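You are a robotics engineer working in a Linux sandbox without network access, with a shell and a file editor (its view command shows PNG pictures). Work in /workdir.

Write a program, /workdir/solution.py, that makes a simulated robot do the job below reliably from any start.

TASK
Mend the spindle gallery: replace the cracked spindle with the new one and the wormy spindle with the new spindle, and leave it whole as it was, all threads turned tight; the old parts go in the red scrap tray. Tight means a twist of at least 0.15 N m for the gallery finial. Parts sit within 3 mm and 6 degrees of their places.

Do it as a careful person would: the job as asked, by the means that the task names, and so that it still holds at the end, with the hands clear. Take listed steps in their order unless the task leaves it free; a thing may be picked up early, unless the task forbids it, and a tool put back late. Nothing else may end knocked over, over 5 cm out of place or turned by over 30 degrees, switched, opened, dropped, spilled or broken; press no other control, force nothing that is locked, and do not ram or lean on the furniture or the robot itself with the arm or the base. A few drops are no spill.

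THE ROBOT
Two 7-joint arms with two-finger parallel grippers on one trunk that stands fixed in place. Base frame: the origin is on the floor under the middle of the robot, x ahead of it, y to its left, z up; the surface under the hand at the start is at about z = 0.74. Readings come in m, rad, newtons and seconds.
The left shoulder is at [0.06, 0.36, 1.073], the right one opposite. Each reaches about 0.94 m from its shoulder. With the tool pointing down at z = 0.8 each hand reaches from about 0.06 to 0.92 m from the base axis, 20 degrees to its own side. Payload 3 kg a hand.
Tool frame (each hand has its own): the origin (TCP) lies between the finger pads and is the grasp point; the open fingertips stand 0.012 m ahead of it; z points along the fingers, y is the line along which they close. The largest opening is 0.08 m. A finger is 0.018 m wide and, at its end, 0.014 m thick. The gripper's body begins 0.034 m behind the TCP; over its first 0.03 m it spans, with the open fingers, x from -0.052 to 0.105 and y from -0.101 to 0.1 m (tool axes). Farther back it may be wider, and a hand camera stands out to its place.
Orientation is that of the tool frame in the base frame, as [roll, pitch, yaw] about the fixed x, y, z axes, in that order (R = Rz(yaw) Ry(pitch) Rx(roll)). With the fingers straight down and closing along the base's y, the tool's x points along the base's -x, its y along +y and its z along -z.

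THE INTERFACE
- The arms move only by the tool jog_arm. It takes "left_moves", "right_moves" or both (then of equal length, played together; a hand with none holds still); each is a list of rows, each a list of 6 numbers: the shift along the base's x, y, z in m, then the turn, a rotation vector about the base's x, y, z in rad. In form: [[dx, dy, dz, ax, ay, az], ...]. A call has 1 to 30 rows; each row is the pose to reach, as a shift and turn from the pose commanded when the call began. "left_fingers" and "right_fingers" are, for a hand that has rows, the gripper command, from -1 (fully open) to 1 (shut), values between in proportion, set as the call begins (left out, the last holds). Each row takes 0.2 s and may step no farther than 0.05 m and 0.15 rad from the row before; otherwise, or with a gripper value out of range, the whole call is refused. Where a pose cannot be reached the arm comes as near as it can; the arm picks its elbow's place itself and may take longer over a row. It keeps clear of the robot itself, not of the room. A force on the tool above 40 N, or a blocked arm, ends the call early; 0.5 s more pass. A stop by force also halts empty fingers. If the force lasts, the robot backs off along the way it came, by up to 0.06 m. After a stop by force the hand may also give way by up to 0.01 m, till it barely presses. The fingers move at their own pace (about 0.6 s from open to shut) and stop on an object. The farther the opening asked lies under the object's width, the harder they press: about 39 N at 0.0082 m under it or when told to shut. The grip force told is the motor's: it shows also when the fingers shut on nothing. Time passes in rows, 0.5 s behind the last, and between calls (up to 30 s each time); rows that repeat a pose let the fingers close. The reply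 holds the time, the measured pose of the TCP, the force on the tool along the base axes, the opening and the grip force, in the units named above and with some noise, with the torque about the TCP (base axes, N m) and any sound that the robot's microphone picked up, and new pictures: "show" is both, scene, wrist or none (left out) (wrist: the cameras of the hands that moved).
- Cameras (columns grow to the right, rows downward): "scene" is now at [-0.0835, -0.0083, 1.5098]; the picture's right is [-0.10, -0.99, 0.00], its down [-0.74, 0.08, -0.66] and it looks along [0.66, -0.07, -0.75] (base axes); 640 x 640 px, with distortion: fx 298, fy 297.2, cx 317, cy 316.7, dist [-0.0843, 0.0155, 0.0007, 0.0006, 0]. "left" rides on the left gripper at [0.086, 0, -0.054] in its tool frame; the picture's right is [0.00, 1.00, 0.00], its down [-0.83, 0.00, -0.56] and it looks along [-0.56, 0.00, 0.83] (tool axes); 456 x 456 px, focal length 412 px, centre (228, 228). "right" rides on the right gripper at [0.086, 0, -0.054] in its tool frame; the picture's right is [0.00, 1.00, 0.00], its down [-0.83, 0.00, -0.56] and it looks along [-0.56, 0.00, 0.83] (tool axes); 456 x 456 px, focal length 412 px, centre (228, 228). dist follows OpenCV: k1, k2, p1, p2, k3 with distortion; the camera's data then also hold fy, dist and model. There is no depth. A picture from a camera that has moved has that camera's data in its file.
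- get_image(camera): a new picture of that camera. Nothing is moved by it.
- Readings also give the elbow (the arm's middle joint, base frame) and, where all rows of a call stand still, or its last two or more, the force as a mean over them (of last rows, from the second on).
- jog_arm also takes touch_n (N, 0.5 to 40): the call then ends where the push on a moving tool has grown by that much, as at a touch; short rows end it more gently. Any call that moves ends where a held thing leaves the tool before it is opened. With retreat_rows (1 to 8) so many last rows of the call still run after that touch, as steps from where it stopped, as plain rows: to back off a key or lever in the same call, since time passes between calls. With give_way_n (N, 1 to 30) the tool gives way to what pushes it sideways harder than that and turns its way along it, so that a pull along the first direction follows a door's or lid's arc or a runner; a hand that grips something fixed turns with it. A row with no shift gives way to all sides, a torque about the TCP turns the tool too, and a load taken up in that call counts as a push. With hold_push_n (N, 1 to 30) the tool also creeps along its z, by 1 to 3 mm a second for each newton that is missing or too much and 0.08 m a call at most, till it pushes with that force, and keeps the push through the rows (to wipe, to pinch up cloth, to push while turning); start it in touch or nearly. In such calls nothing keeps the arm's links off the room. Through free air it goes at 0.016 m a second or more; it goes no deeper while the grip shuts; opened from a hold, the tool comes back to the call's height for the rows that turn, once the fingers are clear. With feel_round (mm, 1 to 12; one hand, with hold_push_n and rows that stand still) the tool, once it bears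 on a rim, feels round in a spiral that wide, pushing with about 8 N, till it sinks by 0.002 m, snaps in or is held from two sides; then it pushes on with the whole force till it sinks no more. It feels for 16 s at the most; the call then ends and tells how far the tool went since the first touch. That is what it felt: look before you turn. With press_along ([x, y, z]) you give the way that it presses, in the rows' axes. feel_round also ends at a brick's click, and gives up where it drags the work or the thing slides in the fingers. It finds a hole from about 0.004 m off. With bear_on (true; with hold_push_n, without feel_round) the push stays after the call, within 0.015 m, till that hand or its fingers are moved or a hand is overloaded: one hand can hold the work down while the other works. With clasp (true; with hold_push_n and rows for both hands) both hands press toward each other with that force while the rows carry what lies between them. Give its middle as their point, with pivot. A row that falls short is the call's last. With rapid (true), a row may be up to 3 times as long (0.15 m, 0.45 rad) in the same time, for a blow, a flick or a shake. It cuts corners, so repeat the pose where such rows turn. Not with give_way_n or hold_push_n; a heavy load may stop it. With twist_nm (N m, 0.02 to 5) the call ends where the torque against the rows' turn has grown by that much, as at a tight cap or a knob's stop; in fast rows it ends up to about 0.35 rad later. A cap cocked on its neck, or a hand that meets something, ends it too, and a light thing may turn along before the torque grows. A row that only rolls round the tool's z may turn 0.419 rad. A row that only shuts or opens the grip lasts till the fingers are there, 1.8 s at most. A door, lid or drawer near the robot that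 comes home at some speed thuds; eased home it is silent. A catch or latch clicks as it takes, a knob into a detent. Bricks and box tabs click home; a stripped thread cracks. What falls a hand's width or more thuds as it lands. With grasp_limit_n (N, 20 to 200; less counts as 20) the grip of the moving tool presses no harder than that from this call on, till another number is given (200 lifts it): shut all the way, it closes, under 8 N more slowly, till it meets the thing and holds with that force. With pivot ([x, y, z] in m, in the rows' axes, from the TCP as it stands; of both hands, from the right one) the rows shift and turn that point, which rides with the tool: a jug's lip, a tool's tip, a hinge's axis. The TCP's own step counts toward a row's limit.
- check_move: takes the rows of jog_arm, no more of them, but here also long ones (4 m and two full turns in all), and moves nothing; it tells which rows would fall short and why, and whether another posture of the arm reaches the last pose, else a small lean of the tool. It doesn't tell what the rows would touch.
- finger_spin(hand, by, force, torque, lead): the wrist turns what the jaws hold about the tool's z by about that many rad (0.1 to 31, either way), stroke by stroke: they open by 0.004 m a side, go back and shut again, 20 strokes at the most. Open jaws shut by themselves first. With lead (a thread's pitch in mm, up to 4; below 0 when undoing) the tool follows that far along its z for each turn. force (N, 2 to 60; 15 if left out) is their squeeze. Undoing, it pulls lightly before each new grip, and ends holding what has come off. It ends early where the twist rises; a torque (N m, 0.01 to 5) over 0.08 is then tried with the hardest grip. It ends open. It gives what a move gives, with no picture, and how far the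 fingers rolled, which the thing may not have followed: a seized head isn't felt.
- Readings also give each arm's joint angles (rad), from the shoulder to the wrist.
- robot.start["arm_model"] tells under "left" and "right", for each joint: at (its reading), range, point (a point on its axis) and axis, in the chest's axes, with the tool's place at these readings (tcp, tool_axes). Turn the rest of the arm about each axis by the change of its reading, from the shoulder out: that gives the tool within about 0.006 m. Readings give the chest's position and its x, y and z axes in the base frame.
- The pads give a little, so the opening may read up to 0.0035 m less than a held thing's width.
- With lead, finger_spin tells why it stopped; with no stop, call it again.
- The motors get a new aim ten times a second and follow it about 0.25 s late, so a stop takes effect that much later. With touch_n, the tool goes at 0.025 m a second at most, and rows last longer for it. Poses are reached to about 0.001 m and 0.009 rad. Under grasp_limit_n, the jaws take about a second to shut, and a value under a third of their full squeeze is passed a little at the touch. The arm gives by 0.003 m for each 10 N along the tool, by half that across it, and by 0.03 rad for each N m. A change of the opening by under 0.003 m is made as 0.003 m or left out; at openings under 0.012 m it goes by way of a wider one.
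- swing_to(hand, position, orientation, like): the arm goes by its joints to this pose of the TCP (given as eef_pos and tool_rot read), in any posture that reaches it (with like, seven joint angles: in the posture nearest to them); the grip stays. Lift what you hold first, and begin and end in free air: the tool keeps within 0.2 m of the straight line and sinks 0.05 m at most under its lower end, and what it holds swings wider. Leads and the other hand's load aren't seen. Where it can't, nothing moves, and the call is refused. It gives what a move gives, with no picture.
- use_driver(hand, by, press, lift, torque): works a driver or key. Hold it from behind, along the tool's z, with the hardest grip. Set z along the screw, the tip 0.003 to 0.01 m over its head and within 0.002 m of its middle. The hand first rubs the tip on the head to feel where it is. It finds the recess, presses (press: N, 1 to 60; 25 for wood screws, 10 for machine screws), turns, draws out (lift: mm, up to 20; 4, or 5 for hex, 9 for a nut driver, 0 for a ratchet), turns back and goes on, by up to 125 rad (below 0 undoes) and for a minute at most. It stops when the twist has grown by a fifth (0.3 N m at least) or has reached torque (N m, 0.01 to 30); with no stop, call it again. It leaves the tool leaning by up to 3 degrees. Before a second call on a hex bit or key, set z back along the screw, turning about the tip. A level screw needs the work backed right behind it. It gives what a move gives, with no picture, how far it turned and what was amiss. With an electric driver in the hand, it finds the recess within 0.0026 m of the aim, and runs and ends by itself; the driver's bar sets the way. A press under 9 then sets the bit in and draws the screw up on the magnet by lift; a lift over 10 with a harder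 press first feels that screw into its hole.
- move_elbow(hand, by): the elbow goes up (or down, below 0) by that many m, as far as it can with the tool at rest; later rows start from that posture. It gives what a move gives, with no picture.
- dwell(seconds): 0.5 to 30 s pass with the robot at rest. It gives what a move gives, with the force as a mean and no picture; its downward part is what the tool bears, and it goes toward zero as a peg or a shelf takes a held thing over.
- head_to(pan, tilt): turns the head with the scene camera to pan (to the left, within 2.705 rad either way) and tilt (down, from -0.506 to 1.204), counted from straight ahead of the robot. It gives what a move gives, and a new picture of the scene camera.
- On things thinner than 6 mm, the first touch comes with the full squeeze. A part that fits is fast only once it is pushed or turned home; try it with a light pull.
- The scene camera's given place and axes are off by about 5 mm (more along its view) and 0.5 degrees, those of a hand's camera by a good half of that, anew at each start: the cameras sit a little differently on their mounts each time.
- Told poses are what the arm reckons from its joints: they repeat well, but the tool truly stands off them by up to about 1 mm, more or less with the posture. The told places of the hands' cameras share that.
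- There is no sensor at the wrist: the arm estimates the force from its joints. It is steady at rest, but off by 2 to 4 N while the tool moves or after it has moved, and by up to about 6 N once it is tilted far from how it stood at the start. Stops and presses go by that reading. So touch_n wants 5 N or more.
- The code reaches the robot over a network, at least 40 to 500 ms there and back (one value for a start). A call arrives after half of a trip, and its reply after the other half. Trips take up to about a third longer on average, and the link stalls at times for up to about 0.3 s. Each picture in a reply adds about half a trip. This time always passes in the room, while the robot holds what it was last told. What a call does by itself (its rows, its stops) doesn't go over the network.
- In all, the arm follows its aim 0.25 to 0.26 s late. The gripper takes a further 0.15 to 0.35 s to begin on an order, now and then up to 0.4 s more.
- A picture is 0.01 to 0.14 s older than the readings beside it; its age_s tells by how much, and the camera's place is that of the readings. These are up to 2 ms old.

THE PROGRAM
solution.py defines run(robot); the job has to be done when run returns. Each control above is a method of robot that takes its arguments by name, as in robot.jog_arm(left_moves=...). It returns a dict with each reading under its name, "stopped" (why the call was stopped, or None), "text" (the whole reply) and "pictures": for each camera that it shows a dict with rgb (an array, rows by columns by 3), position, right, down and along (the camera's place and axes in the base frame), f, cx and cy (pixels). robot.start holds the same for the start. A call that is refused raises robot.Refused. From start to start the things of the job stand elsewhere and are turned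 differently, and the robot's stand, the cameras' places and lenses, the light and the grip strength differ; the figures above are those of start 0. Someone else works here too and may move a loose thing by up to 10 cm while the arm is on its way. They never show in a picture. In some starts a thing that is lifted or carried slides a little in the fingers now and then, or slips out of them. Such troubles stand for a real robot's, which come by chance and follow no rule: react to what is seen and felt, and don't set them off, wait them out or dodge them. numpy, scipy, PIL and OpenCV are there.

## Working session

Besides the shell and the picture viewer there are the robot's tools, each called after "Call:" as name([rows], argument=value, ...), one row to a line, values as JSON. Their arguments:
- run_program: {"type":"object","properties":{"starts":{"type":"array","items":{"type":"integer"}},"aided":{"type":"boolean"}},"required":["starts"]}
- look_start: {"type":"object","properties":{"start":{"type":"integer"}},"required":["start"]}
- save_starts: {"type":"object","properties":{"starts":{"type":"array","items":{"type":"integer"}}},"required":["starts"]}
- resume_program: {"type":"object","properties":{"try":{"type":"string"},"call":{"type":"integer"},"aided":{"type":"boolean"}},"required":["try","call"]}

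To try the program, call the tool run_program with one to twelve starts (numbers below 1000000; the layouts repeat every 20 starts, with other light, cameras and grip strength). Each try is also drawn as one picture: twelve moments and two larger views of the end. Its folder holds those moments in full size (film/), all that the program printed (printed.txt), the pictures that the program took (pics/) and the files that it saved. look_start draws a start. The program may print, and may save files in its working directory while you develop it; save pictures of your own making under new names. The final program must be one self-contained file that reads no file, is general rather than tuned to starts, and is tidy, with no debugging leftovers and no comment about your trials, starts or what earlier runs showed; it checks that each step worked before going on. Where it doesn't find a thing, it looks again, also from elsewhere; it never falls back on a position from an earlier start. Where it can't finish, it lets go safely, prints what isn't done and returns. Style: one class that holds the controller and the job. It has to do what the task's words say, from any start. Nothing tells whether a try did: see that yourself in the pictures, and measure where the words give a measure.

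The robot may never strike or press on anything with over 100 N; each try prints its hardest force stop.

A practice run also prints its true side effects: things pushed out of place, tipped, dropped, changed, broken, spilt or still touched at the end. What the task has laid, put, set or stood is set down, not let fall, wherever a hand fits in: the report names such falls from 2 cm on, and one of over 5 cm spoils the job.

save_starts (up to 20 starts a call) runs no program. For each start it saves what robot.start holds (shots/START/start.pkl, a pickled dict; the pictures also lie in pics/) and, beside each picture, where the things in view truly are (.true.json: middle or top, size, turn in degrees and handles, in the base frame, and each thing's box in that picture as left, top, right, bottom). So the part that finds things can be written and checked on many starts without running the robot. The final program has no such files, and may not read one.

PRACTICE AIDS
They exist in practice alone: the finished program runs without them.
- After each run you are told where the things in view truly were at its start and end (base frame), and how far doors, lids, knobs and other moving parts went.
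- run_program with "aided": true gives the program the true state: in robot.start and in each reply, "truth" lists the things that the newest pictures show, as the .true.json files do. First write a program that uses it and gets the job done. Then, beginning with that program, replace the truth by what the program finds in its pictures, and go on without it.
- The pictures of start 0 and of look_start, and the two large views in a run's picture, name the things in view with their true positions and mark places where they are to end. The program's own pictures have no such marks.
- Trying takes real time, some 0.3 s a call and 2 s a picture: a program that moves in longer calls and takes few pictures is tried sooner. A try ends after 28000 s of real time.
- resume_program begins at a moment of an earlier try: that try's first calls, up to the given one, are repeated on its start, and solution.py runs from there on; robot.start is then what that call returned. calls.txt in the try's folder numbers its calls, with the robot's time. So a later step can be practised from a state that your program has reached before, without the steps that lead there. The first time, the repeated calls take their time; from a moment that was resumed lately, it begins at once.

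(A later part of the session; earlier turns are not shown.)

Call:
run_program(starts=[210,211,212,213,214,215,216,217,218,219])

```text
start 210: the program ran to its end; ended at 1043 s after 391 calls; force stops 0; side effects: none; picture: runs/053_start210/film.png
truly, at the start (base frame, m): spindle middle [0.465, 0.185, 0.808], turned -90.0 degrees; spindle middle [0.62, 0.047, 0.818], turned -90.0 degrees; spindle middle [0.465, 0.125, 0.808], turned -90.0 degrees; spindle middle [0.62, -0.107, 0.818], turned -90.0 degrees; top rail middle [0.62, -0.005, 0.869], turned -90.0 degrees; gallery finial middle [0.62, -0.005, 0.891], turned -90.0 degrees; cracked spindle middle [0.62, 0.097, 0.818], turned -90.0 degrees; wormy spindle middle [0.62, -0.057, 0.818], turned -90.0 degrees; scrap tray top [0.456, -0.154, 0.744], turned -75.0 degrees; gallery base middle [0.62, -0.005, 0.817], turned -90.0 degrees; red scrap tray middle [0.456, -0.154, 0.757], turned -75.0 degrees; red tape gun middle [0.564, 0.434, 0.769], turned 10.0 degrees
truly, at the end (base frame, m): spindle middle [0.619, -0.057, 0.818], turned -89.0 degrees; spindle middle [0.619, 0.047, 0.818], turned -90.0 degrees; spindle middle [0.62, 0.097, 0.818], turned -91.0 degrees; spindle middle [0.619, -0.107, 0.818], turned -91.0 degrees; top rail middle [0.62, -0.004, 0.869], turned -90.0 degrees; gallery finial middle [0.619, -0.005, 0.891], turned 50.0 degrees; cracked spindle middle [0.448, -0.145, 0.754], turned -134.0 degrees; wormy spindle middle [0.477, -0.126, 0.754], turned 30.0 degrees; scrap tray top [0.456, -0.154, 0.744], turned -75.0 degrees; red tape gun middle [0.564, 0.434, 0.769], turned 10.0 degrees; brown carton right bottom flap middle [0.442, 0.655, 0.745],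 turned to -0.0 degrees (shut 90.0, open 0.0); red scrap tray middle [0.456, -0.154, 0.757], turned -75.0 degrees; brown carton back bottom flap middle [0.438, 0.685, 0.751], turned to 0.0 degrees (shut 90.0, open 0.0)
truly, parts that move: brown carton right bottom flap turns from 90 (shut) to 0 (open) degrees: -0 at the start, -0 to -0 on the way, -0 at the end; brown carton back bottom flap turns from 90 (shut) to 0 (open) degrees: 0 at the start, 0 to 0 on the way, 0 at the end
Setback: the finial is no longer where it was seen.
The gallery is mended.

start 211: the program ran to its end; ended at 882 s after 359 calls; force stops 0; side effects: none; picture: runs/053_start211/film.png
truly, at the start (base frame, m): spindle middle [0.515, 0.135, 0.808], turned -90.0 degrees; spindle middle [0.67, -0.003, 0.818], turned -90.0 degrees; spindle middle [0.515, 0.075, 0.808], turned -90.0 degrees; spindle middle [0.67, -0.157, 0.818], turned -90.0 degrees; top rail middle [0.67, -0.055, 0.869], turned -90.0 degrees; gallery finial middle [0.67, -0.055, 0.891], turned -90.0 degrees; cracked spindle middle [0.67, 0.047, 0.818], turned -90.0 degrees; wormy spindle middle [0.67, -0.107, 0.818], turned -90.0 degrees; scrap tray top [0.503, -0.184, 0.744], turned -83.0 degrees; red scrap tray middle [0.503, -0.184, 0.757], turned -83.0 degrees; red tape gun middle [0.614, 0.384, 0.769], turned 10.0 degrees; gallery base middle [0.67, -0.055, 0.817], turned -90.0 degrees
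truly, at the end (base frame, m): spindle middle [0.67, -0.108, 0.818], turned -91.0 degrees; spindle middle [0.671, -0.004, 0.818], turned -89.0 degrees; spindle middle [0.671, 0.047, 0.818], turned -88.0 degrees; spindle middle [0.669, -0.158, 0.818], turned -87.0 degrees; top rail middle [0.669, -0.056, 0.869], turned -90.0 degrees; gallery finial middle [0.67, -0.056, 0.891], turned 151.0 degrees; cracked spindle middle [0.5, -0.173, 0.754], turned 144.0 degrees; wormy spindle middle [0.506, -0.226, 0.754], turned 128.0 degrees; scrap tray top [0.503, -0.184, 0.744], turned -83.0 degrees; red tape gun middle [0.614, 0.384, 0.769], turned 10.0 degrees; brown carton right bottom flap middle [0.493, 0.605, 0.745], turned to -0.0 degrees (shut 90.0, open 0.0); brown carton back bottom flap middle [0.489, 0.635, 0.751], turned to 0.0 degrees (shut 90.0, open 0.0); red scrap tray middle [0.503, -0.184, 0.757], turned -83.0 degrees; brown carton back wall middle [0.58, 0.635, 0.751], turned to 178.0 degrees (shut 90.0, open 0.0)
truly, parts that move: brown carton right bottom flap turns from 90 (shut) to 0 (open) degrees: -0 at the start, -0 to -0 on the way, -0 at the end; brown carton back bottom flap turns from 90 (shut) to 0 (open) degrees: 0 at the start, 0 to 0 on the way, 0 at the end; brown carton back wall turns from 90 (shut) to 0 (open) degrees: 178 at the start, 178 to 178 on the way, 178 at the end
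The gallery is mended.

start 212: the program ran to its end; ended at 904 s after 366 calls; force stops 0; side effects: none; picture: runs/053_start212/film.png
truly, at the start (base frame, m): spindle middle [0.515, 0.085, 0.808], turned -90.0 degrees; spindle middle [0.67, -0.053, 0.818], turned -90.0 degrees; spindle middle [0.515, 0.025, 0.808], turned -90.0 degrees; spindle middle [0.67, -0.207, 0.818], turned -90.0 degrees; top rail middle [0.67, -0.105, 0.869], turned -90.0 degrees; gallery finial middle [0.67, -0.105, 0.891], turned -90.0 degrees; cracked spindle middle [0.67, -0.003, 0.818], turned -90.0 degrees; wormy spindle middle [0.67, -0.157, 0.818], turned -90.0 degrees; scrap tray top [0.504, -0.268, 0.744], turned -74.0 degrees; red scrap tray middle [0.504, -0.268, 0.757], turned -74.0 degrees; gallery base middle [0.67, -0.105, 0.817], turned -90.0 degrees; red tape gun middle [0.614, 0.334, 0.769], turned 10.0 degrees; spindle gallery leaflet middle [0.859, -0.079, 0.873], turned -91.0 degrees
truly, at the end (base frame, m): spindle middle [0.669, -0.157, 0.818], turned -91.0 degrees; spindle middle [0.67, -0.053, 0.818], turned -91.0 degrees; spindle middle [0.67, -0.002, 0.818], turned -85.0 degrees; spindle middle [0.669, -0.207, 0.818], turned -93.0 degrees; top rail middle [0.669, -0.104, 0.869], turned -90.0 degrees; gallery finial middle [0.67, -0.105, 0.891], turned 151.0 degrees; cracked spindle middle [0.511, -0.272, 0.754], turned -107.0 degrees; wormy spindle middle [0.492, -0.231, 0.754], turned 76.0 degrees; scrap tray top [0.504, -0.268, 0.744], turned -74.0 degrees; red scrap tray middle [0.504, -0.268, 0.757], turned -74.0 degrees; brown carton right bottom flap middle [0.492, 0.555, 0.745], turned to -0.0 degrees (shut 90.0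, open 0.0); brown carton back bottom flap middle [0.488, 0.585, 0.751], turned to 0.0 degrees (shut 90.0, open 0.0); red tape gun middle [0.614, 0.334, 0.769], turned 10.0 degrees; brown carton back wall middle [0.58, 0.585, 0.751], turned to 178.0 degrees (shut 90.0, open 0.0)
truly, parts that move: brown carton right bottom flap turns from 90 (shut) to 0 (open) degrees: -0 at the start, -0 to -0 on the way, -0 at the end; brown carton back bottom flap turns from 90 (shut) to 0 (open) degrees: 0 at the start, 0 to 0 on the way, 0 at the end; brown carton back wall turns from 90 (shut) to 0 (open) degrees: 178 at the start, 178 to 178 on the way, 178 at the end
The gallery is mended.

start 213: the program ran to its end; ended at 1132 s after 403 calls; force stops 0; side effects: none; picture: runs/053_start213/film.png
truly, at the start (base frame, m): spindle middle [0.465, 0.185, 0.808], turned -90.0 degrees; spindle middle [0.62, 0.047, 0.818], turned -90.0 degrees; spindle middle [0.465, 0.125, 0.808], turned -90.0 degrees; spindle middle [0.62, -0.107, 0.818], turned -90.0 degrees; top rail middle [0.62, -0.005, 0.869], turned -90.0 degrees; gallery finial middle [0.62, -0.005, 0.891], turned -90.0 degrees; cracked spindle middle [0.62, 0.097, 0.818], turned -90.0 degrees; wormy spindle middle [0.62, -0.057, 0.818], turned -90.0 degrees; scrap tray top [0.467, -0.104, 0.744], turned -95.0 degrees; red scrap tray middle [0.467, -0.104, 0.757], turned -95.0 degrees; gallery base middle [0.62, -0.005, 0.817], turned -90.0 degrees; red tape gun middle [0.564, 0.434, 0.769], turned 10.0 degrees
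truly, at the end (base frame, m): spindle middle [0.619, -0.056, 0.818], turned -91.0 degrees; spindle middle [0.619, 0.048, 0.818], turned -97.0 degrees; spindle middle [0.62, 0.098, 0.818], turned -93.0 degrees; spindle middle [0.619, -0.106, 0.818], turned -105.0 degrees; top rail middle [0.619, -0.005, 0.869], turned -90.0 degrees; gallery finial middle [0.619, -0.004, 0.891], turned -41.0 degrees; cracked spindle middle [0.453, -0.108, 0.754], turned -170.0 degrees; wormy spindle middle [0.495, -0.089, 0.754], turned 175.0 degrees; scrap tray top [0.467, -0.104, 0.744], turned -95.0 degrees; red tape gun middle [0.564, 0.434, 0.769], turned 10.0 degrees; brown carton right bottom flap middle [0.442, 0.655, 0.745], turned to -0.0 degrees (shut 90.0, open 0.0); brown carton back bottom flap middle [0.438, 0.685, 0.751], turned to 0.0 degrees (shut 90.0, open 0.0); brown carton right wall middle [0.53, 0.655, 0.745], turned to 2.0 degrees (shut 90.0, open 0.0)
truly, parts that move: brown carton right bottom flap turns from 90 (shut) to 0 (open) degrees: -0 at the start, -0 to -0 on the way, -0 at the end; brown carton back bottom flap turns from 90 (shut) to 0 (open) degrees: 0 at the start, 0 to 0 on the way, 0 at the end; brown carton right wall turns from 90 (shut) to 0 (open) degrees: 2 at the start, 2 to 2 on the way, 2 at the end
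The gallery is mended.

start 214: the program ran to its end; ended at 1254 s after 460 calls; force stops 0; side effects: none; picture: runs/053_start214/film.png
truly, at the start (base frame, m): spindle middle [0.515, 0.235, 0.808], turned -90.0 degrees; spindle middle [0.67, 0.097, 0.818], turned -90.0 degrees; spindle middle [0.515, 0.175, 0.808], turned -90.0 degrees; spindle middle [0.67, -0.057, 0.818], turned -90.0 degrees; top rail middle [0.67, 0.045, 0.869], turned -90.0 degrees; gallery finial middle [0.67, 0.045, 0.891], turned -90.0 degrees; cracked spindle middle [0.67, 0.147, 0.818], turned -90.0 degrees; wormy spindle middle [0.67, -0.007, 0.818], turned -90.0 degrees; scrap tray top [0.497, -0.13, 0.744], turned -86.0 degrees; red scrap tray middle [0.497, -0.13, 0.757], turned -86.0 degrees; gallery base middle [0.67, 0.045, 0.817], turned -90.0 degrees; red tape gun middle [0.614, 0.484, 0.769], turned 10.0 degrees
truly, at the end (base frame, m): spindle middle [0.669, -0.006, 0.818], turned -92.0 degrees; spindle middle [0.669, 0.098, 0.818], turned -89.0 degrees; spindle middle [0.669, 0.148, 0.818], turned -90.0 degrees; spindle middle [0.67, -0.056, 0.818], turned -89.0 degrees; top rail middle [0.669, 0.047, 0.869], turned -90.0 degrees; gallery finial middle [0.669, 0.046, 0.891], turned -90.0 degrees; cracked spindle middle [0.501, -0.122, 0.754], turned -26.0 degrees; wormy spindle middle [0.481, -0.103, 0.754], turned -27.0 degrees; scrap tray top [0.497, -0.13, 0.744], turned -86.0 degrees; red tape gun middle [0.614, 0.484, 0.769], turned 10.0 degrees
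Setback: the finial is not where it was measured.
Setback: the finial is no longer where it was seen.
The gallery is mended.

start 215: the program ran to its end; ended at 929 s after 374 calls; force stops 0; side effects: none; picture: runs/053_start215/film.png
truly, at the start (base frame, m): spindle middle [0.565, 0.135, 0.808], turned -90.0 degrees; spindle middle [0.72, -0.003, 0.818], turned -90.0 degrees; spindle middle [0.565, 0.075, 0.808], turned -90.0 degrees; spindle middle [0.72, -0.157, 0.818], turned -90.0 degrees; top rail middle [0.72, -0.055, 0.869], turned -90.0 degrees; gallery finial middle [0.72, -0.055, 0.891], turned -90.0 degrees; cracked spindle middle [0.72, 0.047, 0.818], turned -90.0 degrees; wormy spindle middle [0.72, -0.107, 0.818], turned -90.0 degrees; scrap tray top [0.559, -0.237, 0.744], turned -90.0 degrees; red scrap tray middle [0.559, -0.237, 0.757], turned -90.0 degrees; gallery base middle [0.72, -0.055, 0.817], turned -90.0 degrees; red tape gun middle [0.664, 0.384, 0.769], turned 10.0 degrees
truly, at the end (base frame, m): spindle middle [0.719, -0.106, 0.818], turned -93.0 degrees; spindle middle [0.719, -0.001, 0.818], turned -94.0 degrees; spindle middle [0.719, 0.048, 0.818], turned -91.0 degrees; spindle middle [0.719, -0.156, 0.818], turned -91.0 degrees; top rail middle [0.72, -0.054, 0.869], turned -90.0 degrees; gallery finial middle [0.72, -0.054, 0.891], turned 148.0 degrees; cracked spindle middle [0.536, -0.205, 0.754], turned 107.0 degrees; wormy spindle middle [0.565, -0.256, 0.754], turned -31.0 degrees; scrap tray top [0.559, -0.237, 0.744], turned -90.0 degrees; red scrap tray middle [0.559, -0.237, 0.757], turned -90.0 degrees; brown carton right bottom flap middle [0.542, 0.605, 0.745], turned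 to -0.0 degrees (shut 90.0, open 0.0); red tape gun middle [0.664, 0.384, 0.769], turned 10.0 degrees; brown carton back bottom flap middle [0.538, 0.635, 0.751], turned to 0.0 degrees (shut 90.0, open 0.0)
truly, parts that move: brown carton right bottom flap turns from 90 (shut) to 0 (open) degrees: -0 at the start, -0 to -0 on the way, -0 at the end; brown carton back bottom flap turns from 90 (shut) to 0 (open) degrees: 0 at the start, 0 to 0 on the way, 0 at the end
The gallery is mended.

start 216: the program ran to its end; ended at 1103 s after 438 calls; force stops 0; side effects: none; picture: runs/053_start216/film.png
truly, at the start (base frame, m): spindle middle [0.515, 0.135, 0.808], turned -90.0 degrees; spindle middle [0.67, -0.003, 0.818], turned -90.0 degrees; spindle middle [0.515, 0.075, 0.808], turned -90.0 degrees; spindle middle [0.67, -0.157, 0.818], turned -90.0 degrees; top rail middle [0.67, -0.055, 0.869], turned -90.0 degrees; gallery finial middle [0.67, -0.055, 0.891], turned -90.0 degrees; cracked spindle middle [0.67, 0.047, 0.818], turned -90.0 degrees; wormy spindle middle [0.67, -0.107, 0.818], turned -90.0 degrees; scrap tray top [0.51, -0.176, 0.744], turned -90.0 degrees; red tape gun middle [0.614, 0.384, 0.769], turned 10.0 degrees; red scrap tray middle [0.51, -0.176, 0.757], turned -90.0 degrees; gallery base middle [0.67, -0.055, 0.817], turned -90.0 degrees
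truly, at the end (base frame, m): spindle middle [0.669, -0.108, 0.818], turned -87.0 degrees; spindle middle [0.669, -0.004, 0.818], turned -92.0 degrees; spindle middle [0.669, 0.046, 0.818], turned -85.0 degrees; spindle middle [0.669, -0.158, 0.818], turned -96.0 degrees; top rail middle [0.67, -0.056, 0.869], turned -90.0 degrees; gallery finial middle [0.669, -0.056, 0.891], turned 148.0 degrees; cracked spindle middle [0.514, -0.17, 0.754], turned -151.0 degrees; wormy spindle middle [0.496, -0.193, 0.754], turned 30.0 degrees; scrap tray top [0.51, -0.176, 0.744], turned -90.0 degrees; red tape gun middle [0.614, 0.384, 0.769], turned 10.0 degrees; brown carton right bottom flap middle [0.493, 0.605, 0.745], turned to -0.0 degrees (shut 90.0, open 0.0); brown carton back bottom flap middle [0.489, 0.635, 0.751], turned to 0.0 degrees (shut 90.0, open 0.0); red scrap tray middle [0.51, -0.176, 0.757], turned -90.0 degrees; brown carton right wall middle [0.58, 0.605, 0.745], turned to 2.0 degrees (shut 90.0, open 0.0); brown carton back wall middle [0.58, 0.635, 0.751], turned to 178.0 degrees (shut 90.0, open 0.0)
truly, parts that move: brown carton right bottom flap turns from 90 (shut) to 0 (open) degrees: -0 at the start, -0 to -0 on the way, -0 at the end; brown carton back bottom flap turns from 90 (shut) to 0 (open) degrees: 0 at the start, 0 to 0 on the way, 0 at the end; brown carton right wall turns from 90 (shut) to 0 (open) degrees: 2 at the start, 2 to 2 on the way, 2 at the end; brown carton back wall turns from 90 (shut) to 0 (open) degrees: 178 at the start, 178 to 178 on the way, 178 at the end
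Setback: the cracked spindle slipped out of the left hand.
Setback: the top rail slipped out of the right hand.
The gallery is mended.

start 217: the program ran to its end; ended at 1114 s after 421 calls; force stops 0; side effects: none; picture: runs/053_start217/film.png
truly, at the start (base frame, m): spindle middle [0.515, 0.235, 0.808], turned -90.0 degrees; spindle middle [0.67, 0.097, 0.818], turned -90.0 degrees; spindle middle [0.515, 0.175, 0.808], turned -90.0 degrees; spindle middle [0.67, -0.057, 0.818], turned -90.0 degrees; top rail middle [0.67, 0.045, 0.869], turned -90.0 degrees; gallery finial middle [0.67, 0.045, 0.891], turned -90.0 degrees; cracked spindle middle [0.67, 0.147, 0.818], turned -90.0 degrees; wormy spindle middle [0.67, -0.007, 0.818], turned -90.0 degrees; scrap tray top [0.503, -0.034, 0.744], turned -84.0 degrees; red scrap tray middle [0.503, -0.034, 0.757], turned -84.0 degrees; gallery base middle [0.67, 0.045, 0.817], turned -90.0 degrees; red tape gun middle [0.614, 0.484, 0.769], turned 10.0 degrees
truly, at the end (base frame, m): spindle middle [0.669, -0.008, 0.818], turned -66.0 degrees; spindle middle [0.671, 0.097, 0.818], turned -87.0 degrees; spindle middle [0.67, 0.146, 0.818], turned -85.0 degrees; spindle middle [0.669, -0.058, 0.818], turned -78.0 degrees; top rail middle [0.669, 0.044, 0.869], turned -90.0 degrees; gallery finial middle [0.67, 0.045, 0.891], turned 124.0 degrees; cracked spindle middle [0.505, -0.016, 0.754], turned -145.0 degrees; wormy spindle middle [0.505, -0.049, 0.754], turned -137.0 degrees; scrap tray top [0.503, -0.034, 0.744], turned -84.0 degrees; red tape gun middle [0.614, 0.484, 0.769], turned 10.0 degrees
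Setback: the top rail slipped out of the right hand.
Setback: the top rail slipped out of the right hand.
The gallery is mended.

start 218: the program ran to its end; ended at 1110 s after 420 calls; force stops 0; side effects: none; picture: runs/053_start218/film.png
truly, at the start (base frame, m): spindle middle [0.515, 0.135, 0.808], turned -90.0 degrees; spindle middle [0.67, -0.003, 0.818], turned -90.0 degrees; spindle middle [0.515, 0.075, 0.808], turned -90.0 degrees; spindle middle [0.67, -0.157, 0.818], turned -90.0 degrees; top rail middle [0.67, -0.055, 0.869], turned -90.0 degrees; gallery finial middle [0.67, -0.055, 0.891], turned -90.0 degrees; cracked spindle middle [0.67, 0.047, 0.818], turned -90.0 degrees; wormy spindle middle [0.67, -0.107, 0.818], turned -90.0 degrees; scrap tray top [0.501, -0.204, 0.744], turned -83.0 degrees; red tape gun middle [0.614, 0.384, 0.769], turned 10.0 degrees; red scrap tray middle [0.501, -0.204, 0.757], turned -83.0 degrees; gallery base middle [0.67, -0.055, 0.817], turned -90.0 degrees; spindle gallery leaflet middle [0.888, 0.045, 0.873], turned -76.0 degrees
truly, at the end (base frame, m): spindle middle [0.669, -0.107, 0.818], turned -92.0 degrees; spindle middle [0.67, -0.004, 0.818], turned -91.0 degrees; spindle middle [0.67, 0.046, 0.818], turned -91.0 degrees; spindle middle [0.67, -0.158, 0.818], turned -91.0 degrees; top rail middle [0.67, -0.055, 0.869], turned -90.0 degrees; gallery finial middle [0.67, -0.055, 0.891], turned -31.0 degrees; cracked spindle middle [0.499, -0.217, 0.754], turned 52.0 degrees; wormy spindle middle [0.496, -0.181, 0.754], turned 52.0 degrees; scrap tray top [0.501, -0.204, 0.744], turned -83.0 degrees; red tape gun middle [0.614, 0.384, 0.769], turned 10.0 degrees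; brown carton right bottom flap middle [0.492, 0.605, 0.745], turned to -0.0 degrees (shut 90.0, open 0.0); red scrap tray middle [0.501, -0.204, 0.757], turned -83.0 degrees; brown carton back bottom flap middle [0.488, 0.635, 0.751], turned to 0.0 degrees (shut 90.0, open 0.0); brown carton back wall middle [0.58, 0.635, 0.751], turned to 178.0 degrees (shut 90.0, open 0.0)
truly, parts that move: brown carton right bottom flap turns from 90 (shut) to 0 (open) degrees: -0 at the start, -0 to -0 on the way, -0 at the end; brown carton back bottom flap turns from 90 (shut) to 0 (open) degrees: 0 at the start, 0 to 0 on the way, 0 at the end; brown carton back wall turns from 90 (shut) to 0 (open) degrees: 178 at the start, 178 to 178 on the way, 178 at the end
The top rail slipped out of the right hand; it will be picked up again.
Setback: the top rail is no longer where it was seen.
The gallery is mended.

start 219: the program ran to its end; ended at 1026 s after 365 calls; force stops 0; side effects: none; picture: runs/053_start219/film.png
truly, at the start (base frame, m): spindle middle [0.465, 0.185, 0.808], turned -90.0 degrees; spindle middle [0.62, 0.047, 0.818], turned -90.0 degrees; spindle middle [0.465, 0.125, 0.808], turned -90.0 degrees; spindle middle [0.62, -0.107, 0.818], turned -90.0 degrees; top rail middle [0.62, -0.005, 0.869], turned -90.0 degrees; gallery finial middle [0.62, -0.005, 0.891], turned -90.0 degrees; cracked spindle middle [0.62, 0.097, 0.818], turned -90.0 degrees; wormy spindle middle [0.62, -0.057, 0.818], turned -90.0 degrees; scrap tray top [0.464, -0.131, 0.744], turned -77.0 degrees; red tape gun middle [0.564, 0.434, 0.769], turned 10.0 degrees; gallery base middle [0.62, -0.005, 0.817], turned -90.0 degrees; spindle gallery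 leaflet middle [0.819, 0.091, 0.873], turned -82.0 degrees; red scrap tray middle [0.464, -0.131, 0.757], turned -77.0 degrees
truly, at the end (base frame, m): spindle middle [0.62, -0.057, 0.818], turned -89.0 degrees; spindle middle [0.62, 0.047, 0.818], turned -89.0 degrees; spindle middle [0.62, 0.097, 0.818], turned -88.0 degrees; spindle middle [0.62, -0.107, 0.818], turned -89.0 degrees; top rail middle [0.621, -0.006, 0.869], turned -90.0 degrees; gallery finial middle [0.621, -0.006, 0.891], turned -99.0 degrees; cracked spindle middle [0.458, -0.138, 0.754], turned -151.0 degrees; wormy spindle middle [0.489, -0.1, 0.754], turned 27.0 degrees; scrap tray top [0.464, -0.131, 0.744], turned -77.0 degrees; red tape gun middle [0.564, 0.434, 0.769], turned 10.0 degrees; brown carton back bottom flap middle [0.438, 0.685, 0.751], turned to 0.0 degrees (shut 90.0, open 0.0)
truly, parts that move: brown carton right bottom flap turns from 90 (shut) to 0 (open) degrees: -0 at the start, -0 to -0 on the way, -0 at the end; brown carton back bottom flap turns from 90 (shut) to 0 (open) degrees: 0 at the start, 0 to 0 on the way, 0 at the end
The gallery is mended.
```

```bash
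cd /workdir; ls runs/053_start214; for s in 210 211 212 213 214 215 216 217 218 219; do echo "== $s"; grep -n -A2 "twist_nm" runs/053_start$s/calls.txt | cut -c1-330; done
```

```text
calls.txt
film
film.png
pics
printed.txt
solution.py
== 210
== 211
== 212
== 213
== 214
== 215
== 216
== 217
== 218
== 219
```

View /workdir/runs/053_start214/film.png

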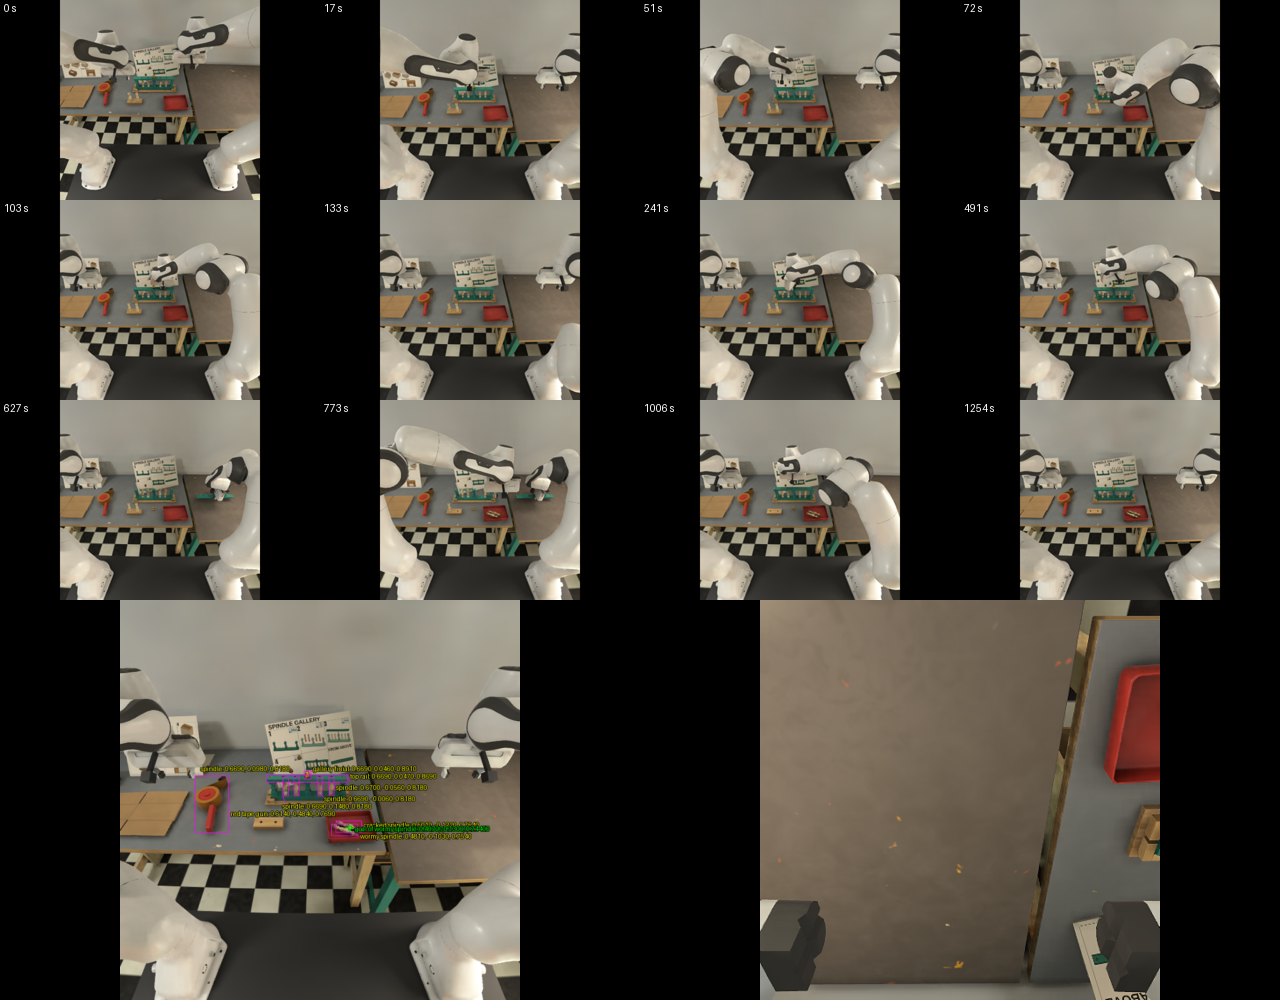

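View /workdir/runs/053_start216/film.png

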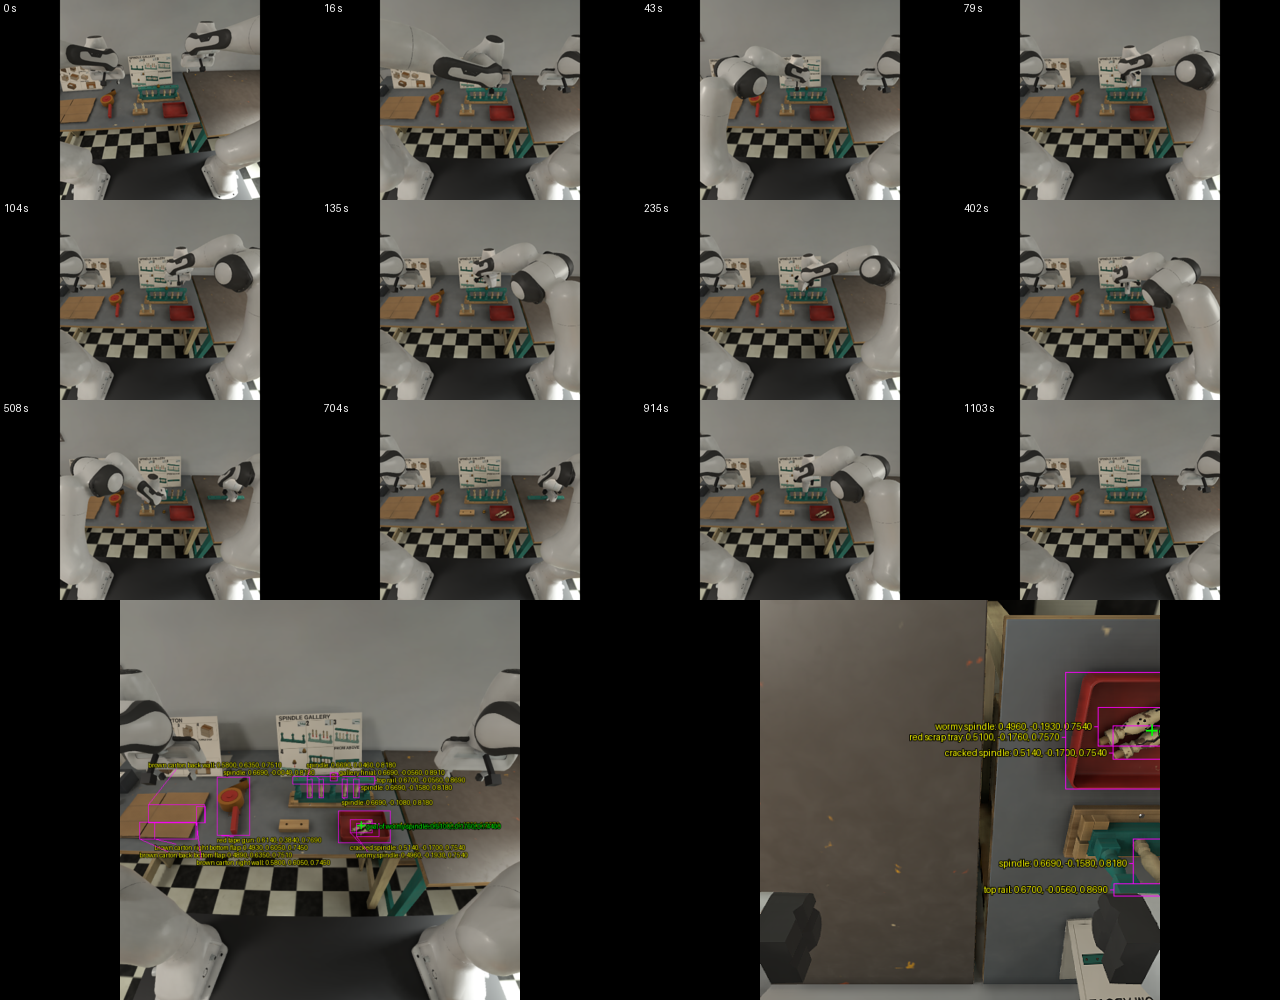

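```bash
cd /workdir && tail -42 runs/053_start214/calls.txt | cut -c1-260; echo; grep -n "finger_spin" runs/053_start214/calls.txt | cut -c1-260; cat dev/hooks.py
```

```text
419 1035.0 s jog_arm
420 1035.9 s jog_arm
421 1038.2 s jog_arm
422 1039.7 s jog_arm
423 1039.9 s get_image
424 1102.2 s finger_spin
425 1102.5 s get_image
426 1103.7 s jog_arm
427 1104.6 s jog_arm
428 1105.5 s jog_arm
429 1106.5 s jog_arm
430 1107.4 s jog_arm
431 1169.4 s finger_spin
432 1169.6 s get_image
433 1170.8 s jog_arm
434 1171.7 s jog_arm
435 1172.7 s jog_arm
436 1173.6 s jog_arm
437 1220.8 s finger_spin
438 1221.1 s get_image
439 1222.2 s jog_arm
440 1223.2 s jog_arm
441 1224.1 s jog_arm
442 1225.0 s jog_arm
443 1226.0 s jog_arm
444 1227.5 s jog_arm
445 1228.8 s jog_arm
446 1230.1 s jog_arm
447 1233.5 s jog_arm
448 1235.0 s jog_arm
449 1236.3 s jog_arm
450 1237.4 s jog_arm
451 1238.8 s jog_arm
452 1241.2 s jog_arm
453 1242.9 s jog_arm
454 1243.2 s get_image
455 1245.3 s jog_arm
456 1246.8 s jog_arm
457 1247.9 s jog_arm
458 1248.1 s get_image
459 1250.2 s jog_arm
460 1253.9 s jog_arm

101:101 240.8 s finger_spin
108:108 320.4 s finger_spin
114:114 397.1 s finger_spin
120:120 464.7 s finger_spin
154:154 564.6 s finger_spin
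424:424 1102.2 s finger_spin
431:431 1169.4 s finger_spin
437:437 1220.8 s finger_spin


# ================================================================ DEV HOOKS (not in the final program)
import functools, pickle, sys, traceback
np.set_printoptions(precision=4, suppress=True, linewidth=250)
LOG = open('log.txt', 'w')
STATE = NS(job=None, calls=0, truth=None, depth=0, drop=None, pics=[])
def log(*a): print(' ' * STATE.depth, *a, file=LOG, flush=True)
def _short(v):
    if isinstance(v, np.ndarray) and v.shape == (4, 4): return '<%s h%.1f t%.1f>' % (v[:3, 3].round(4), np.degrees(heading(v)), np.degrees(tilt(v)))
    if isinstance(v, NS) and hasattr(v, 'support'): return '%s s%.2f c%.2f' % (_short(v.T), v.support, v.contrast)
    if isinstance(v, NS): return getattr(v, 'name', getattr(v, 'tint', 'ns'))
    if isinstance(v, (list, tuple)) and len(v) and isinstance(v[0], (NS, np.ndarray)): return '[%d]' % len(v)
    if isinstance(v, float): return '%.4f' % v
    return str(v)[:150]
def _truth(keys=('finial', 'rail', 'spindle', 'base', 'red scrap')):
    return '; '.join('%s %s y%d t%d' % (o['name'].replace('gallery ', '').replace('spindle', 'sp'), o['centre'], o['yaw'], o['tilt']) for o in STATE.truth or []
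                     if 'centre' in o and any(k in o['name'] for k in keys) and 'leaflet' not in o['name'])
def _drop(robot, kw):
    """practice only: lets the held part go once it has been carried STATE.drop[name] metres"""
    hand = 'left' if 'left_moves' in kw else 'right'
    part = STATE.job.load[hand]
    if not part or hand + '_fingers' in kw: return None
    left = STATE.drop(part)
    if left is None: return None
    rows = np.array(kw[hand + '_moves']); way = np.cumsum(np.linalg.norm(np.diff(np.vstack([np.zeros(6), rows])[:, :3], axis=0), axis=1))
    if way[-1] < left[0]: left[0] -= way[-1]; return None
    k = int(np.searchsorted(way, left[0])); left[0] = np.inf
    job = STATE.job; start = job.tool(hand)
    poses = [pose(start[:3, 3] + r[:3], turn(r[3:]) @ start[:3, :3]) for r in rows]
    k = max(0, k - 1)
    if k: job.now = robot.jog_arm(**job.rows(hand, poses[:k])); STATE.calls += 1
    log('DROP', part.name, _short(job.held(hand)))
    job.now = robot.jog_arm(**job.rows(hand, poses[k:k + 4]), **{hand + '_fingers': float(1 - (part.width + 0.012) / 0.04)}); STATE.calls += 2
    r = robot.jog_arm(**{hand + '_moves': [[0.0] * 6] * 4}); r = robot.jog_arm(**{hand + '_moves': [[0.0] * 6], hand + '_fingers': 1.0}); STATE.calls += 1; r['stopped'] = 'the held thing left the tool'
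    return r
class _Robot:
    def __init__(self, robot): self._r = robot; self.start = robot.start; self.Refused = robot.Refused
    def __getattr__(self, name):
        def f(**kw):
            r = _drop(self._r, kw) if name == 'jog_arm' and STATE.drop else None
            if r is None: r = getattr(self._r, name)(**kw); STATE.calls += 1
            if name == 'get_image': STATE.pics.append(r['pictures'][kw['camera']])
            if name == 'get_image':
                STATE.truth = r.get('truth'); log('  #%d pic %s | %s' % (STATE.calls, kw['camera'], _truth()))
            elif name == 'check_move':
                if 'every row is in reach' not in r['text']: log('  #%d check' % STATE.calls, r['text'][:200])
            elif 'time' in r:
                h = kw.get('hand') or ('left' if 'left_moves' in kw else 'right')
                extra = {k: v for k, v in kw.items() if not k.endswith('_moves') and k != 'hand'}
                more = [l for l in r['text'].split('\n') if not l.startswith(('left_', 'right_', 'chest', 'head', 'time')) and 'joints allow' not in l]
                log('  #%d %.1fs %s %s n%d %s ->' % (STATE.calls, r['time'], name[:4], h[0], len(kw.get(h + '_moves', [])), extra or ''), r[h + '_eef_pos'], r[h + '_tool_rot'], 'F', r[h + '_ft_force'], 'Tz', r[h + '_torque'][2], 'o', r[h + '_opening'], r[h + '_gripper_force'], 'q', np.round(r[h + '_joint angles'], 1).tolist(), *(['!!'] + more if more else []))
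            return r
        return f
def _wrap(fn, name, skip=0):
    @functools.wraps(fn)
    def f(*a, **k):
        if skip: log('> %s' % name, *[_short(v) for v in a[skip:]])
        STATE.depth += 1
        try: r = fn(*a, **k)
        except RuntimeError as e:
            if not getattr(e, 'seen', 0): log('XX', name, e); e.seen = 1
            raise
        finally: STATE.depth -= 1
        if name == 'measure_load':
            p = a[0].load[a[1]]; log('< load', _short(a[0].held(a[1])), 'tcp in part', p.grip[:3, 3], 'lean %.3f' % np.arctan2(p.grip[0, 2], -p.grip[2, 2]))
        elif name == 'calibrate': log('< mount', a[0].mount[a[1]], _short(a[0].base))
        elif name == 'rate_spindles': log('<', {k: '%.3f/%.0f/%s' % (b.share, b.length * 1e3, b.seated) for k, b in r.items()})
        elif name == 'seek_tray': log('< scrap', [_short(T @ at(z=44)) for T in a[0].scrap])
        elif name == 'seek': log('< seek', _short(r[0]))
        elif name == 'find': log('< find', _short(a[2].T))
        elif name == 'plan_grip' and r: log('< plan', _short(r.goal), 'cost %.2f lean %.2f open %.3f' % (r.cost, grip_lean(inverse(a[2].shaft) @ r.grip), r.opening), r.grip[:3, 3])
        elif r is not None: log('< %s' % name, _short(r))
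        return r
    return f
_QUIET = {'grips', 'persist', 'can_visit', 'path', 'rows', 'route', 'call', 'tool', 'opening', 'held', 'bearing', 'roll', 'in_reach', 'jog', 'move', 'settle', 'travel', 'set_jaws', 'check_loads', 'fell_short', 'wound_up', 'arm_gap', 'look_at_table', 'rests', 'has_room', 'is_bare', 'misfit', 'spots_round', 'shoves', 'way_to_lay', 'work_spot', 'in_tray', 'beside_gallery', 'mend', 'look_past_load', 'look', 'look_from', 'look_at_gallery', 'gallery', 'obstacles', 'clearance', 'past_load', 'round_poses', 'best_pose', 'run', 'middle_yaw', 'model', 'hang', 'porch', 'under'}
for _n, _f in list(vars(GalleryMender).items()):
    if callable(_f) and not _n.startswith('_') and _n not in _QUIET: setattr(GalleryMender, _n, _wrap(_f, _n, 1))
_mend = GalleryMender.mend
def mend(self):
    try: _mend(self)
    except Exception:
        log(traceback.format_exc()); raise
GalleryMender.mend = mend
locate = _wrap(locate, 'locate')
_fit = fit
def fit(views, what, T, *a, **k):
    r = _fit(views, what, T, *a, **k)
    if sys._getframe(1).f_code.co_name != 'locate': log('   fit', what.tint, _short(r))
    return r
def run(robot):
    STATE.job = GalleryMender(_Robot(robot))
    try: STATE.job.run()
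    except Exception as e:
        log(traceback.format_exc()); print('CRASH', repr(e)[:200])
```

```bash
cd /workdir && sed -n 95,175p runs/053_start214/calls.txt | grep -n "get_image\|spin" | tr '\n' ';'; echo; ls runs/053_start214/pics | grep png | tr '\n' ' '; echo; cat dev/mont.py; cat dev/pf.py
```

```text
7:101 240.8 s finger_spin;8:102 241.0 s get_image;14:108 320.4 s finger_spin;15:109 320.6 s get_image;20:114 397.1 s finger_spin;21:115 397.3 s get_image;26:120 464.7 s finger_spin;27:121 464.9 s get_image;37:131 486.5 s get_image;41:135 492.2 s get_image;45:139 497.7 s get_image;49:143 503.3 s get_image;54:148 514.1 s get_image;60:154 564.6 s finger_spin;61:155 564.9 s get_image;69:163 572.9 s get_image;
000_left.png 000_right.png 000_scene.png 006_scene.png 007_scene.png 010_left.png 012_left.png 015_left.png 018_left.png 023_left.png 037_left.png 042_left.png 046_left.png 050_right.png 053_right.png 055_right.png 058_right.png 060_right.png 063_right.png 076_right.png 082_right.png 085_right.png 087_right.png 089_right.png 097_right.png 101_right.png 106_right.png 110_right.png 116_right.png 126_right.png 134_right.png 141_right.png 148_right.png 158_right.png 163_right.png 167_right.png 171_right.png 176_right.png 185_right.png 193_right.png 208_right.png 225_left.png 227_left.png 233_left.png 239_left.png 246_left.png 251_left.png 255_left.png 261_left.png 270_left.png 276_left.png 285_left.png 287_left.png 295_left.png 305_left.png 311_left.png 316_left.png 321_left.png 327_left.png 336_left.png 342_left.png 355_left.png 357_left.png 362_right.png 364_right.png 372_right.png 374_right.png 376_right.png 378_right.png 381_right.png 390_right.png 396_right.png 398_right.png 400_right.png 402_right.png 404_right.png 412_right.png 429_right.png 431_right.png 433_right.png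 435_right.png 444_right.png 464_right.png 467_right.png 475_right.png 481_right.png 498_right.png 502_right.png 
import cv2, sys, glob, numpy as np
def mont(files, out, cols=4, scale=1.0, rot=False):
    ims=[]
    for f in files:
        im=cv2.imread(f)
        if rot and 'scene' not in f: im=cv2.rotate(im,cv2.ROTATE_180)
        im=cv2.resize(im,(int(456*scale),int(456*scale)),interpolation=cv2.INTER_CUBIC)
        cv2.putText(im,f.split('/')[-1][:-4],(3,14),0,0.5,(0,255,255),1)
        ims.append(im)
    while len(ims)%cols: ims.append(np.zeros_like(ims[0]))
    cv2.imwrite(out,np.vstack([np.hstack(ims[i:i+cols]) for i in range(0,len(ims),cols)]))
if __name__=='__main__':
    mont(sys.argv[4:], sys.argv[1], int(sys.argv[2]), float(sys.argv[3]), True)
exec(open('dev/t8.py').read())
run = sorted(glob.glob('runs/*%s*' % sys.argv[1]))[-1]; want = list(map(int, sys.argv[2:]))
print(*[p.file for p in pics(run) if p.call in want])
```

```bash
cd /workdir && for s in 210 216 217 218; do echo $s; ls runs/053_start$s/pics | grep png | sed 's/.png//' | tr '\n' ' '; echo; done; grep -h -A1 "twist_nm" runs/048_start20*/log.txt | cut -c1-300 | head -20
```

```text
210
000_left 000_right 000_scene 006_scene 007_scene 010_left 012_left 015_left 018_left 023_left 037_left 042_left 046_left 050_right 053_right 055_right 058_right 060_right 063_right 076_right 082_right 085_right 087_right 089_right 096_right 101_right 106_right 110_right 116_right 122_right 129_right 135_right 143_right 159_right 177_left 179_left 185_left 198_left 204_left 209_left 214_left 220_left 230_left 234_left 242_left 244_left 252_left 262_left 269_left 278_left 282_left 288_left 300_left 307_left 319_left 321_left 327_right 329_right 340_right 342_right 344_right 346_right 350_right 358_right 364_right 366_right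 368_right 371_right 373_right 381_right 397_right 400_right 408_right 411_right 428_right 432_right 
216
000_left 000_right 000_scene 006_scene 007_scene 010_left 012_left 015_left 018_left 023_left 037_left 042_left 046_left 050_right 052_right 055_right 057_right 060_right 062_right 076_right 082_right 085_right 087_right 089_right 097_right 101_right 106_right 110_right 116_right 126_right 134_right 144_right 161_right 178_left 181_left 187_left 200_left 204_left 206_left 208_left 210_left 220_left 227_left 234_left 240_left 244_left 250_left 262_left 269_left 277_left 279_left 287_left 296_left 303_left 310_left 314_left 320_left 333_left 339_left 347_left 349_left 359_right 361_right 363_right 365_right 373_right 386_right 388_right 400_right 402_right 404_right 406_right 409_right 417_right 436_right 439_right 443_right 449_right 463_right 476_right 480_right 
217
000_left 000_right 000_scene 005_scene 006_scene 009_left 011_left 014_left 017_left 022_left 036_left 041_left 045_left 049_right 052_right 054_right 057_right 059_right 062_right 076_right 082_right 085_right 087_right 089_right 097_right 101_right 106_right 111_right 117_right 124_right 129_right 139_right 155_right 173_right 175_right 177_right 179_right 188_right 204_left 206_left 213_left 223_left 230_left 235_left 238_left 244_left 256_left 262_left 274_left 276_left 283_left 294_left 300_left 305_left 308_left 315_left 327_left 333_left 346_left 348_left 355_right 358_right 360_right 362_right 370_right 382_right 384_right 395_right 398_right 400_right 402_right 405_right 412_right 428_right 431_right 437_right 445_right 461_right 465_right 
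218
000_left 000_right 000_scene 006_scene 007_scene 010_left 012_left 015_left 018_left 023_left 037_left 042_left 046_left 050_right 052_right 055_right 057_right 060_right 062_right 076_right 082_right 085_right 087_right 089_right 097_right 101_right 106_right 110_right 116_right 125_right 133_right 141_right 145_right 162_right 182_left 184_left 190_left 196_left 203_left 209_left 213_left 219_left 231_left 238_left 249_left 251_left 259_left 268_left 275_left 281_left 284_left 291_left 303_left 308_left 321_left 323_left 331_right 333_right 336_right 338_right 345_right 351_right 354_right 356_right 358_right 366_right 379_right 381_right 392_right 394_right 396_right 399_right 402_right 410_right 426_right 429_right 437_right 445_right 458_right 462_right 
     #334 870.8s jog_ r n14 {'twist_nm': 0.25} -> [0.6215, 0.0443, 0.8903] [3.14, -0.004, -2.925] F [-1.7, 1.4, 1.7] Tz 0.22 o 0.0255 28.0 q [0.6, 0.6, 0.1, 1.6, -0.0, 0.9, 0.4]
     #335 872.2s jog_ r n4  -> [0.6207, 0.0444, 0.89] [3.14, -0.002, 2.902] F [-0.2, 1.1, 1.9] Tz 0.13 o 0.0245 27.9 q [0.6, 0.6, -0.0, 1.6, 0.0, 0.9, 0.8]
--
     #347 952.0s jog_ r n14 {'twist_nm': 0.25} -> [0.6204, 0.0444, 0.8911] [-3.141, 0.004, -2.543] F [1.2, 1.6, 0.3] Tz -0.09 o 0.0245 28.0 q [0.5, 0.6, 0.2, 1.6, -0.1, 0.9, 0.1] !! stopped in row 2 (right hand): the torque grew by the amount asked; the commanded pose is now the measured one
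     #348 953.4s jog_ r n4  -> [0.6209, 0.0444, 0.8912] [3.138, 0.003, -2.988] F [-0.3, 3.4, 0.9] Tz 0.14 o 0.0252 27.5 q [0.5, 0.6, 0.1, 1.6, -0.1, 0.9, 0.5]
--
     #342 895.4s jog_ r n14 {'twist_nm': 0.25} -> [0.7687, -0.0546, 0.8902] [-3.14, -0.003, -2.416] F [0.8, 0.6, -2.0] Tz 0.12 o 0.0245 22.5 q [0.3, 0.9, 0.1, 1.1, -0.1, 1.1, -0.3] !! stopped in row 8 (right hand): the torque grew by the amount asked; the commanded pose is now the measured one
     #343 897.4s jog_ r n4  -> [0.7684, -0.0548, 0.8901] [-3.142, -0.003, -2.855] F [-2.5, -0.2, -0.2] Tz 0.05 o 0.0254 26.3 q [0.4, 0.9, 0.1, 1.1, -0.1, 1.1, 0.1]
```

```bash
cd /workdir && ls -lt dev/x_*.py | head -30; grep -l "twist\|torque" dev/x_*.py; python3 dev/mont.py /tmp/m214.png 4 0.7 runs/053_start214/pics/{110,116,126,134,141,148,176,185}_right.png
```

```text
-rw-r--r-- 1 agent agent 1679 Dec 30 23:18 dev/x_resume.py
-rw-r--r-- 1 agent agent  870 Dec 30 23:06 dev/x_trayopts.py
-rw-r--r-- 1 agent agent  686 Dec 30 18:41 dev/x_seat.py
-rw-r--r-- 1 agent agent 2151 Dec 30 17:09 dev/x_cycles.py
-rw-r--r-- 1 agent agent 1686 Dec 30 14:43 dev/x_trayreach.py
-rw-r--r-- 1 agent agent 1302 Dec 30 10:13 dev/x_wall.py
-rw-r--r-- 1 agent agent 1297 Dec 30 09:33 dev/x_rail.py
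-rw-r--r-- 1 agent agent  950 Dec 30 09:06 dev/x_finial61.py
-rw-r--r-- 1 agent agent  854 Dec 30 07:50 dev/x_finial.py
-rw-r--r-- 1 agent agent  565 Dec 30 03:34 dev/x_old.py
-rw-r--r-- 1 agent agent  751 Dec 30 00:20 dev/x_force.py
-rw-r--r-- 1 agent agent 2237 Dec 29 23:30 dev/x_drops.py
-rw-r--r-- 1 agent agent 1533 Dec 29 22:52 dev/x_tight.py
-rw-r--r-- 1 agent agent 1491 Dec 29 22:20 dev/x_reach.py
-rw-r--r-- 1 agent agent 1203 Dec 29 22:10 dev/x_jam.py
dev/x_jam.py
dev/x_seat.py
dev/x_tight.py
```

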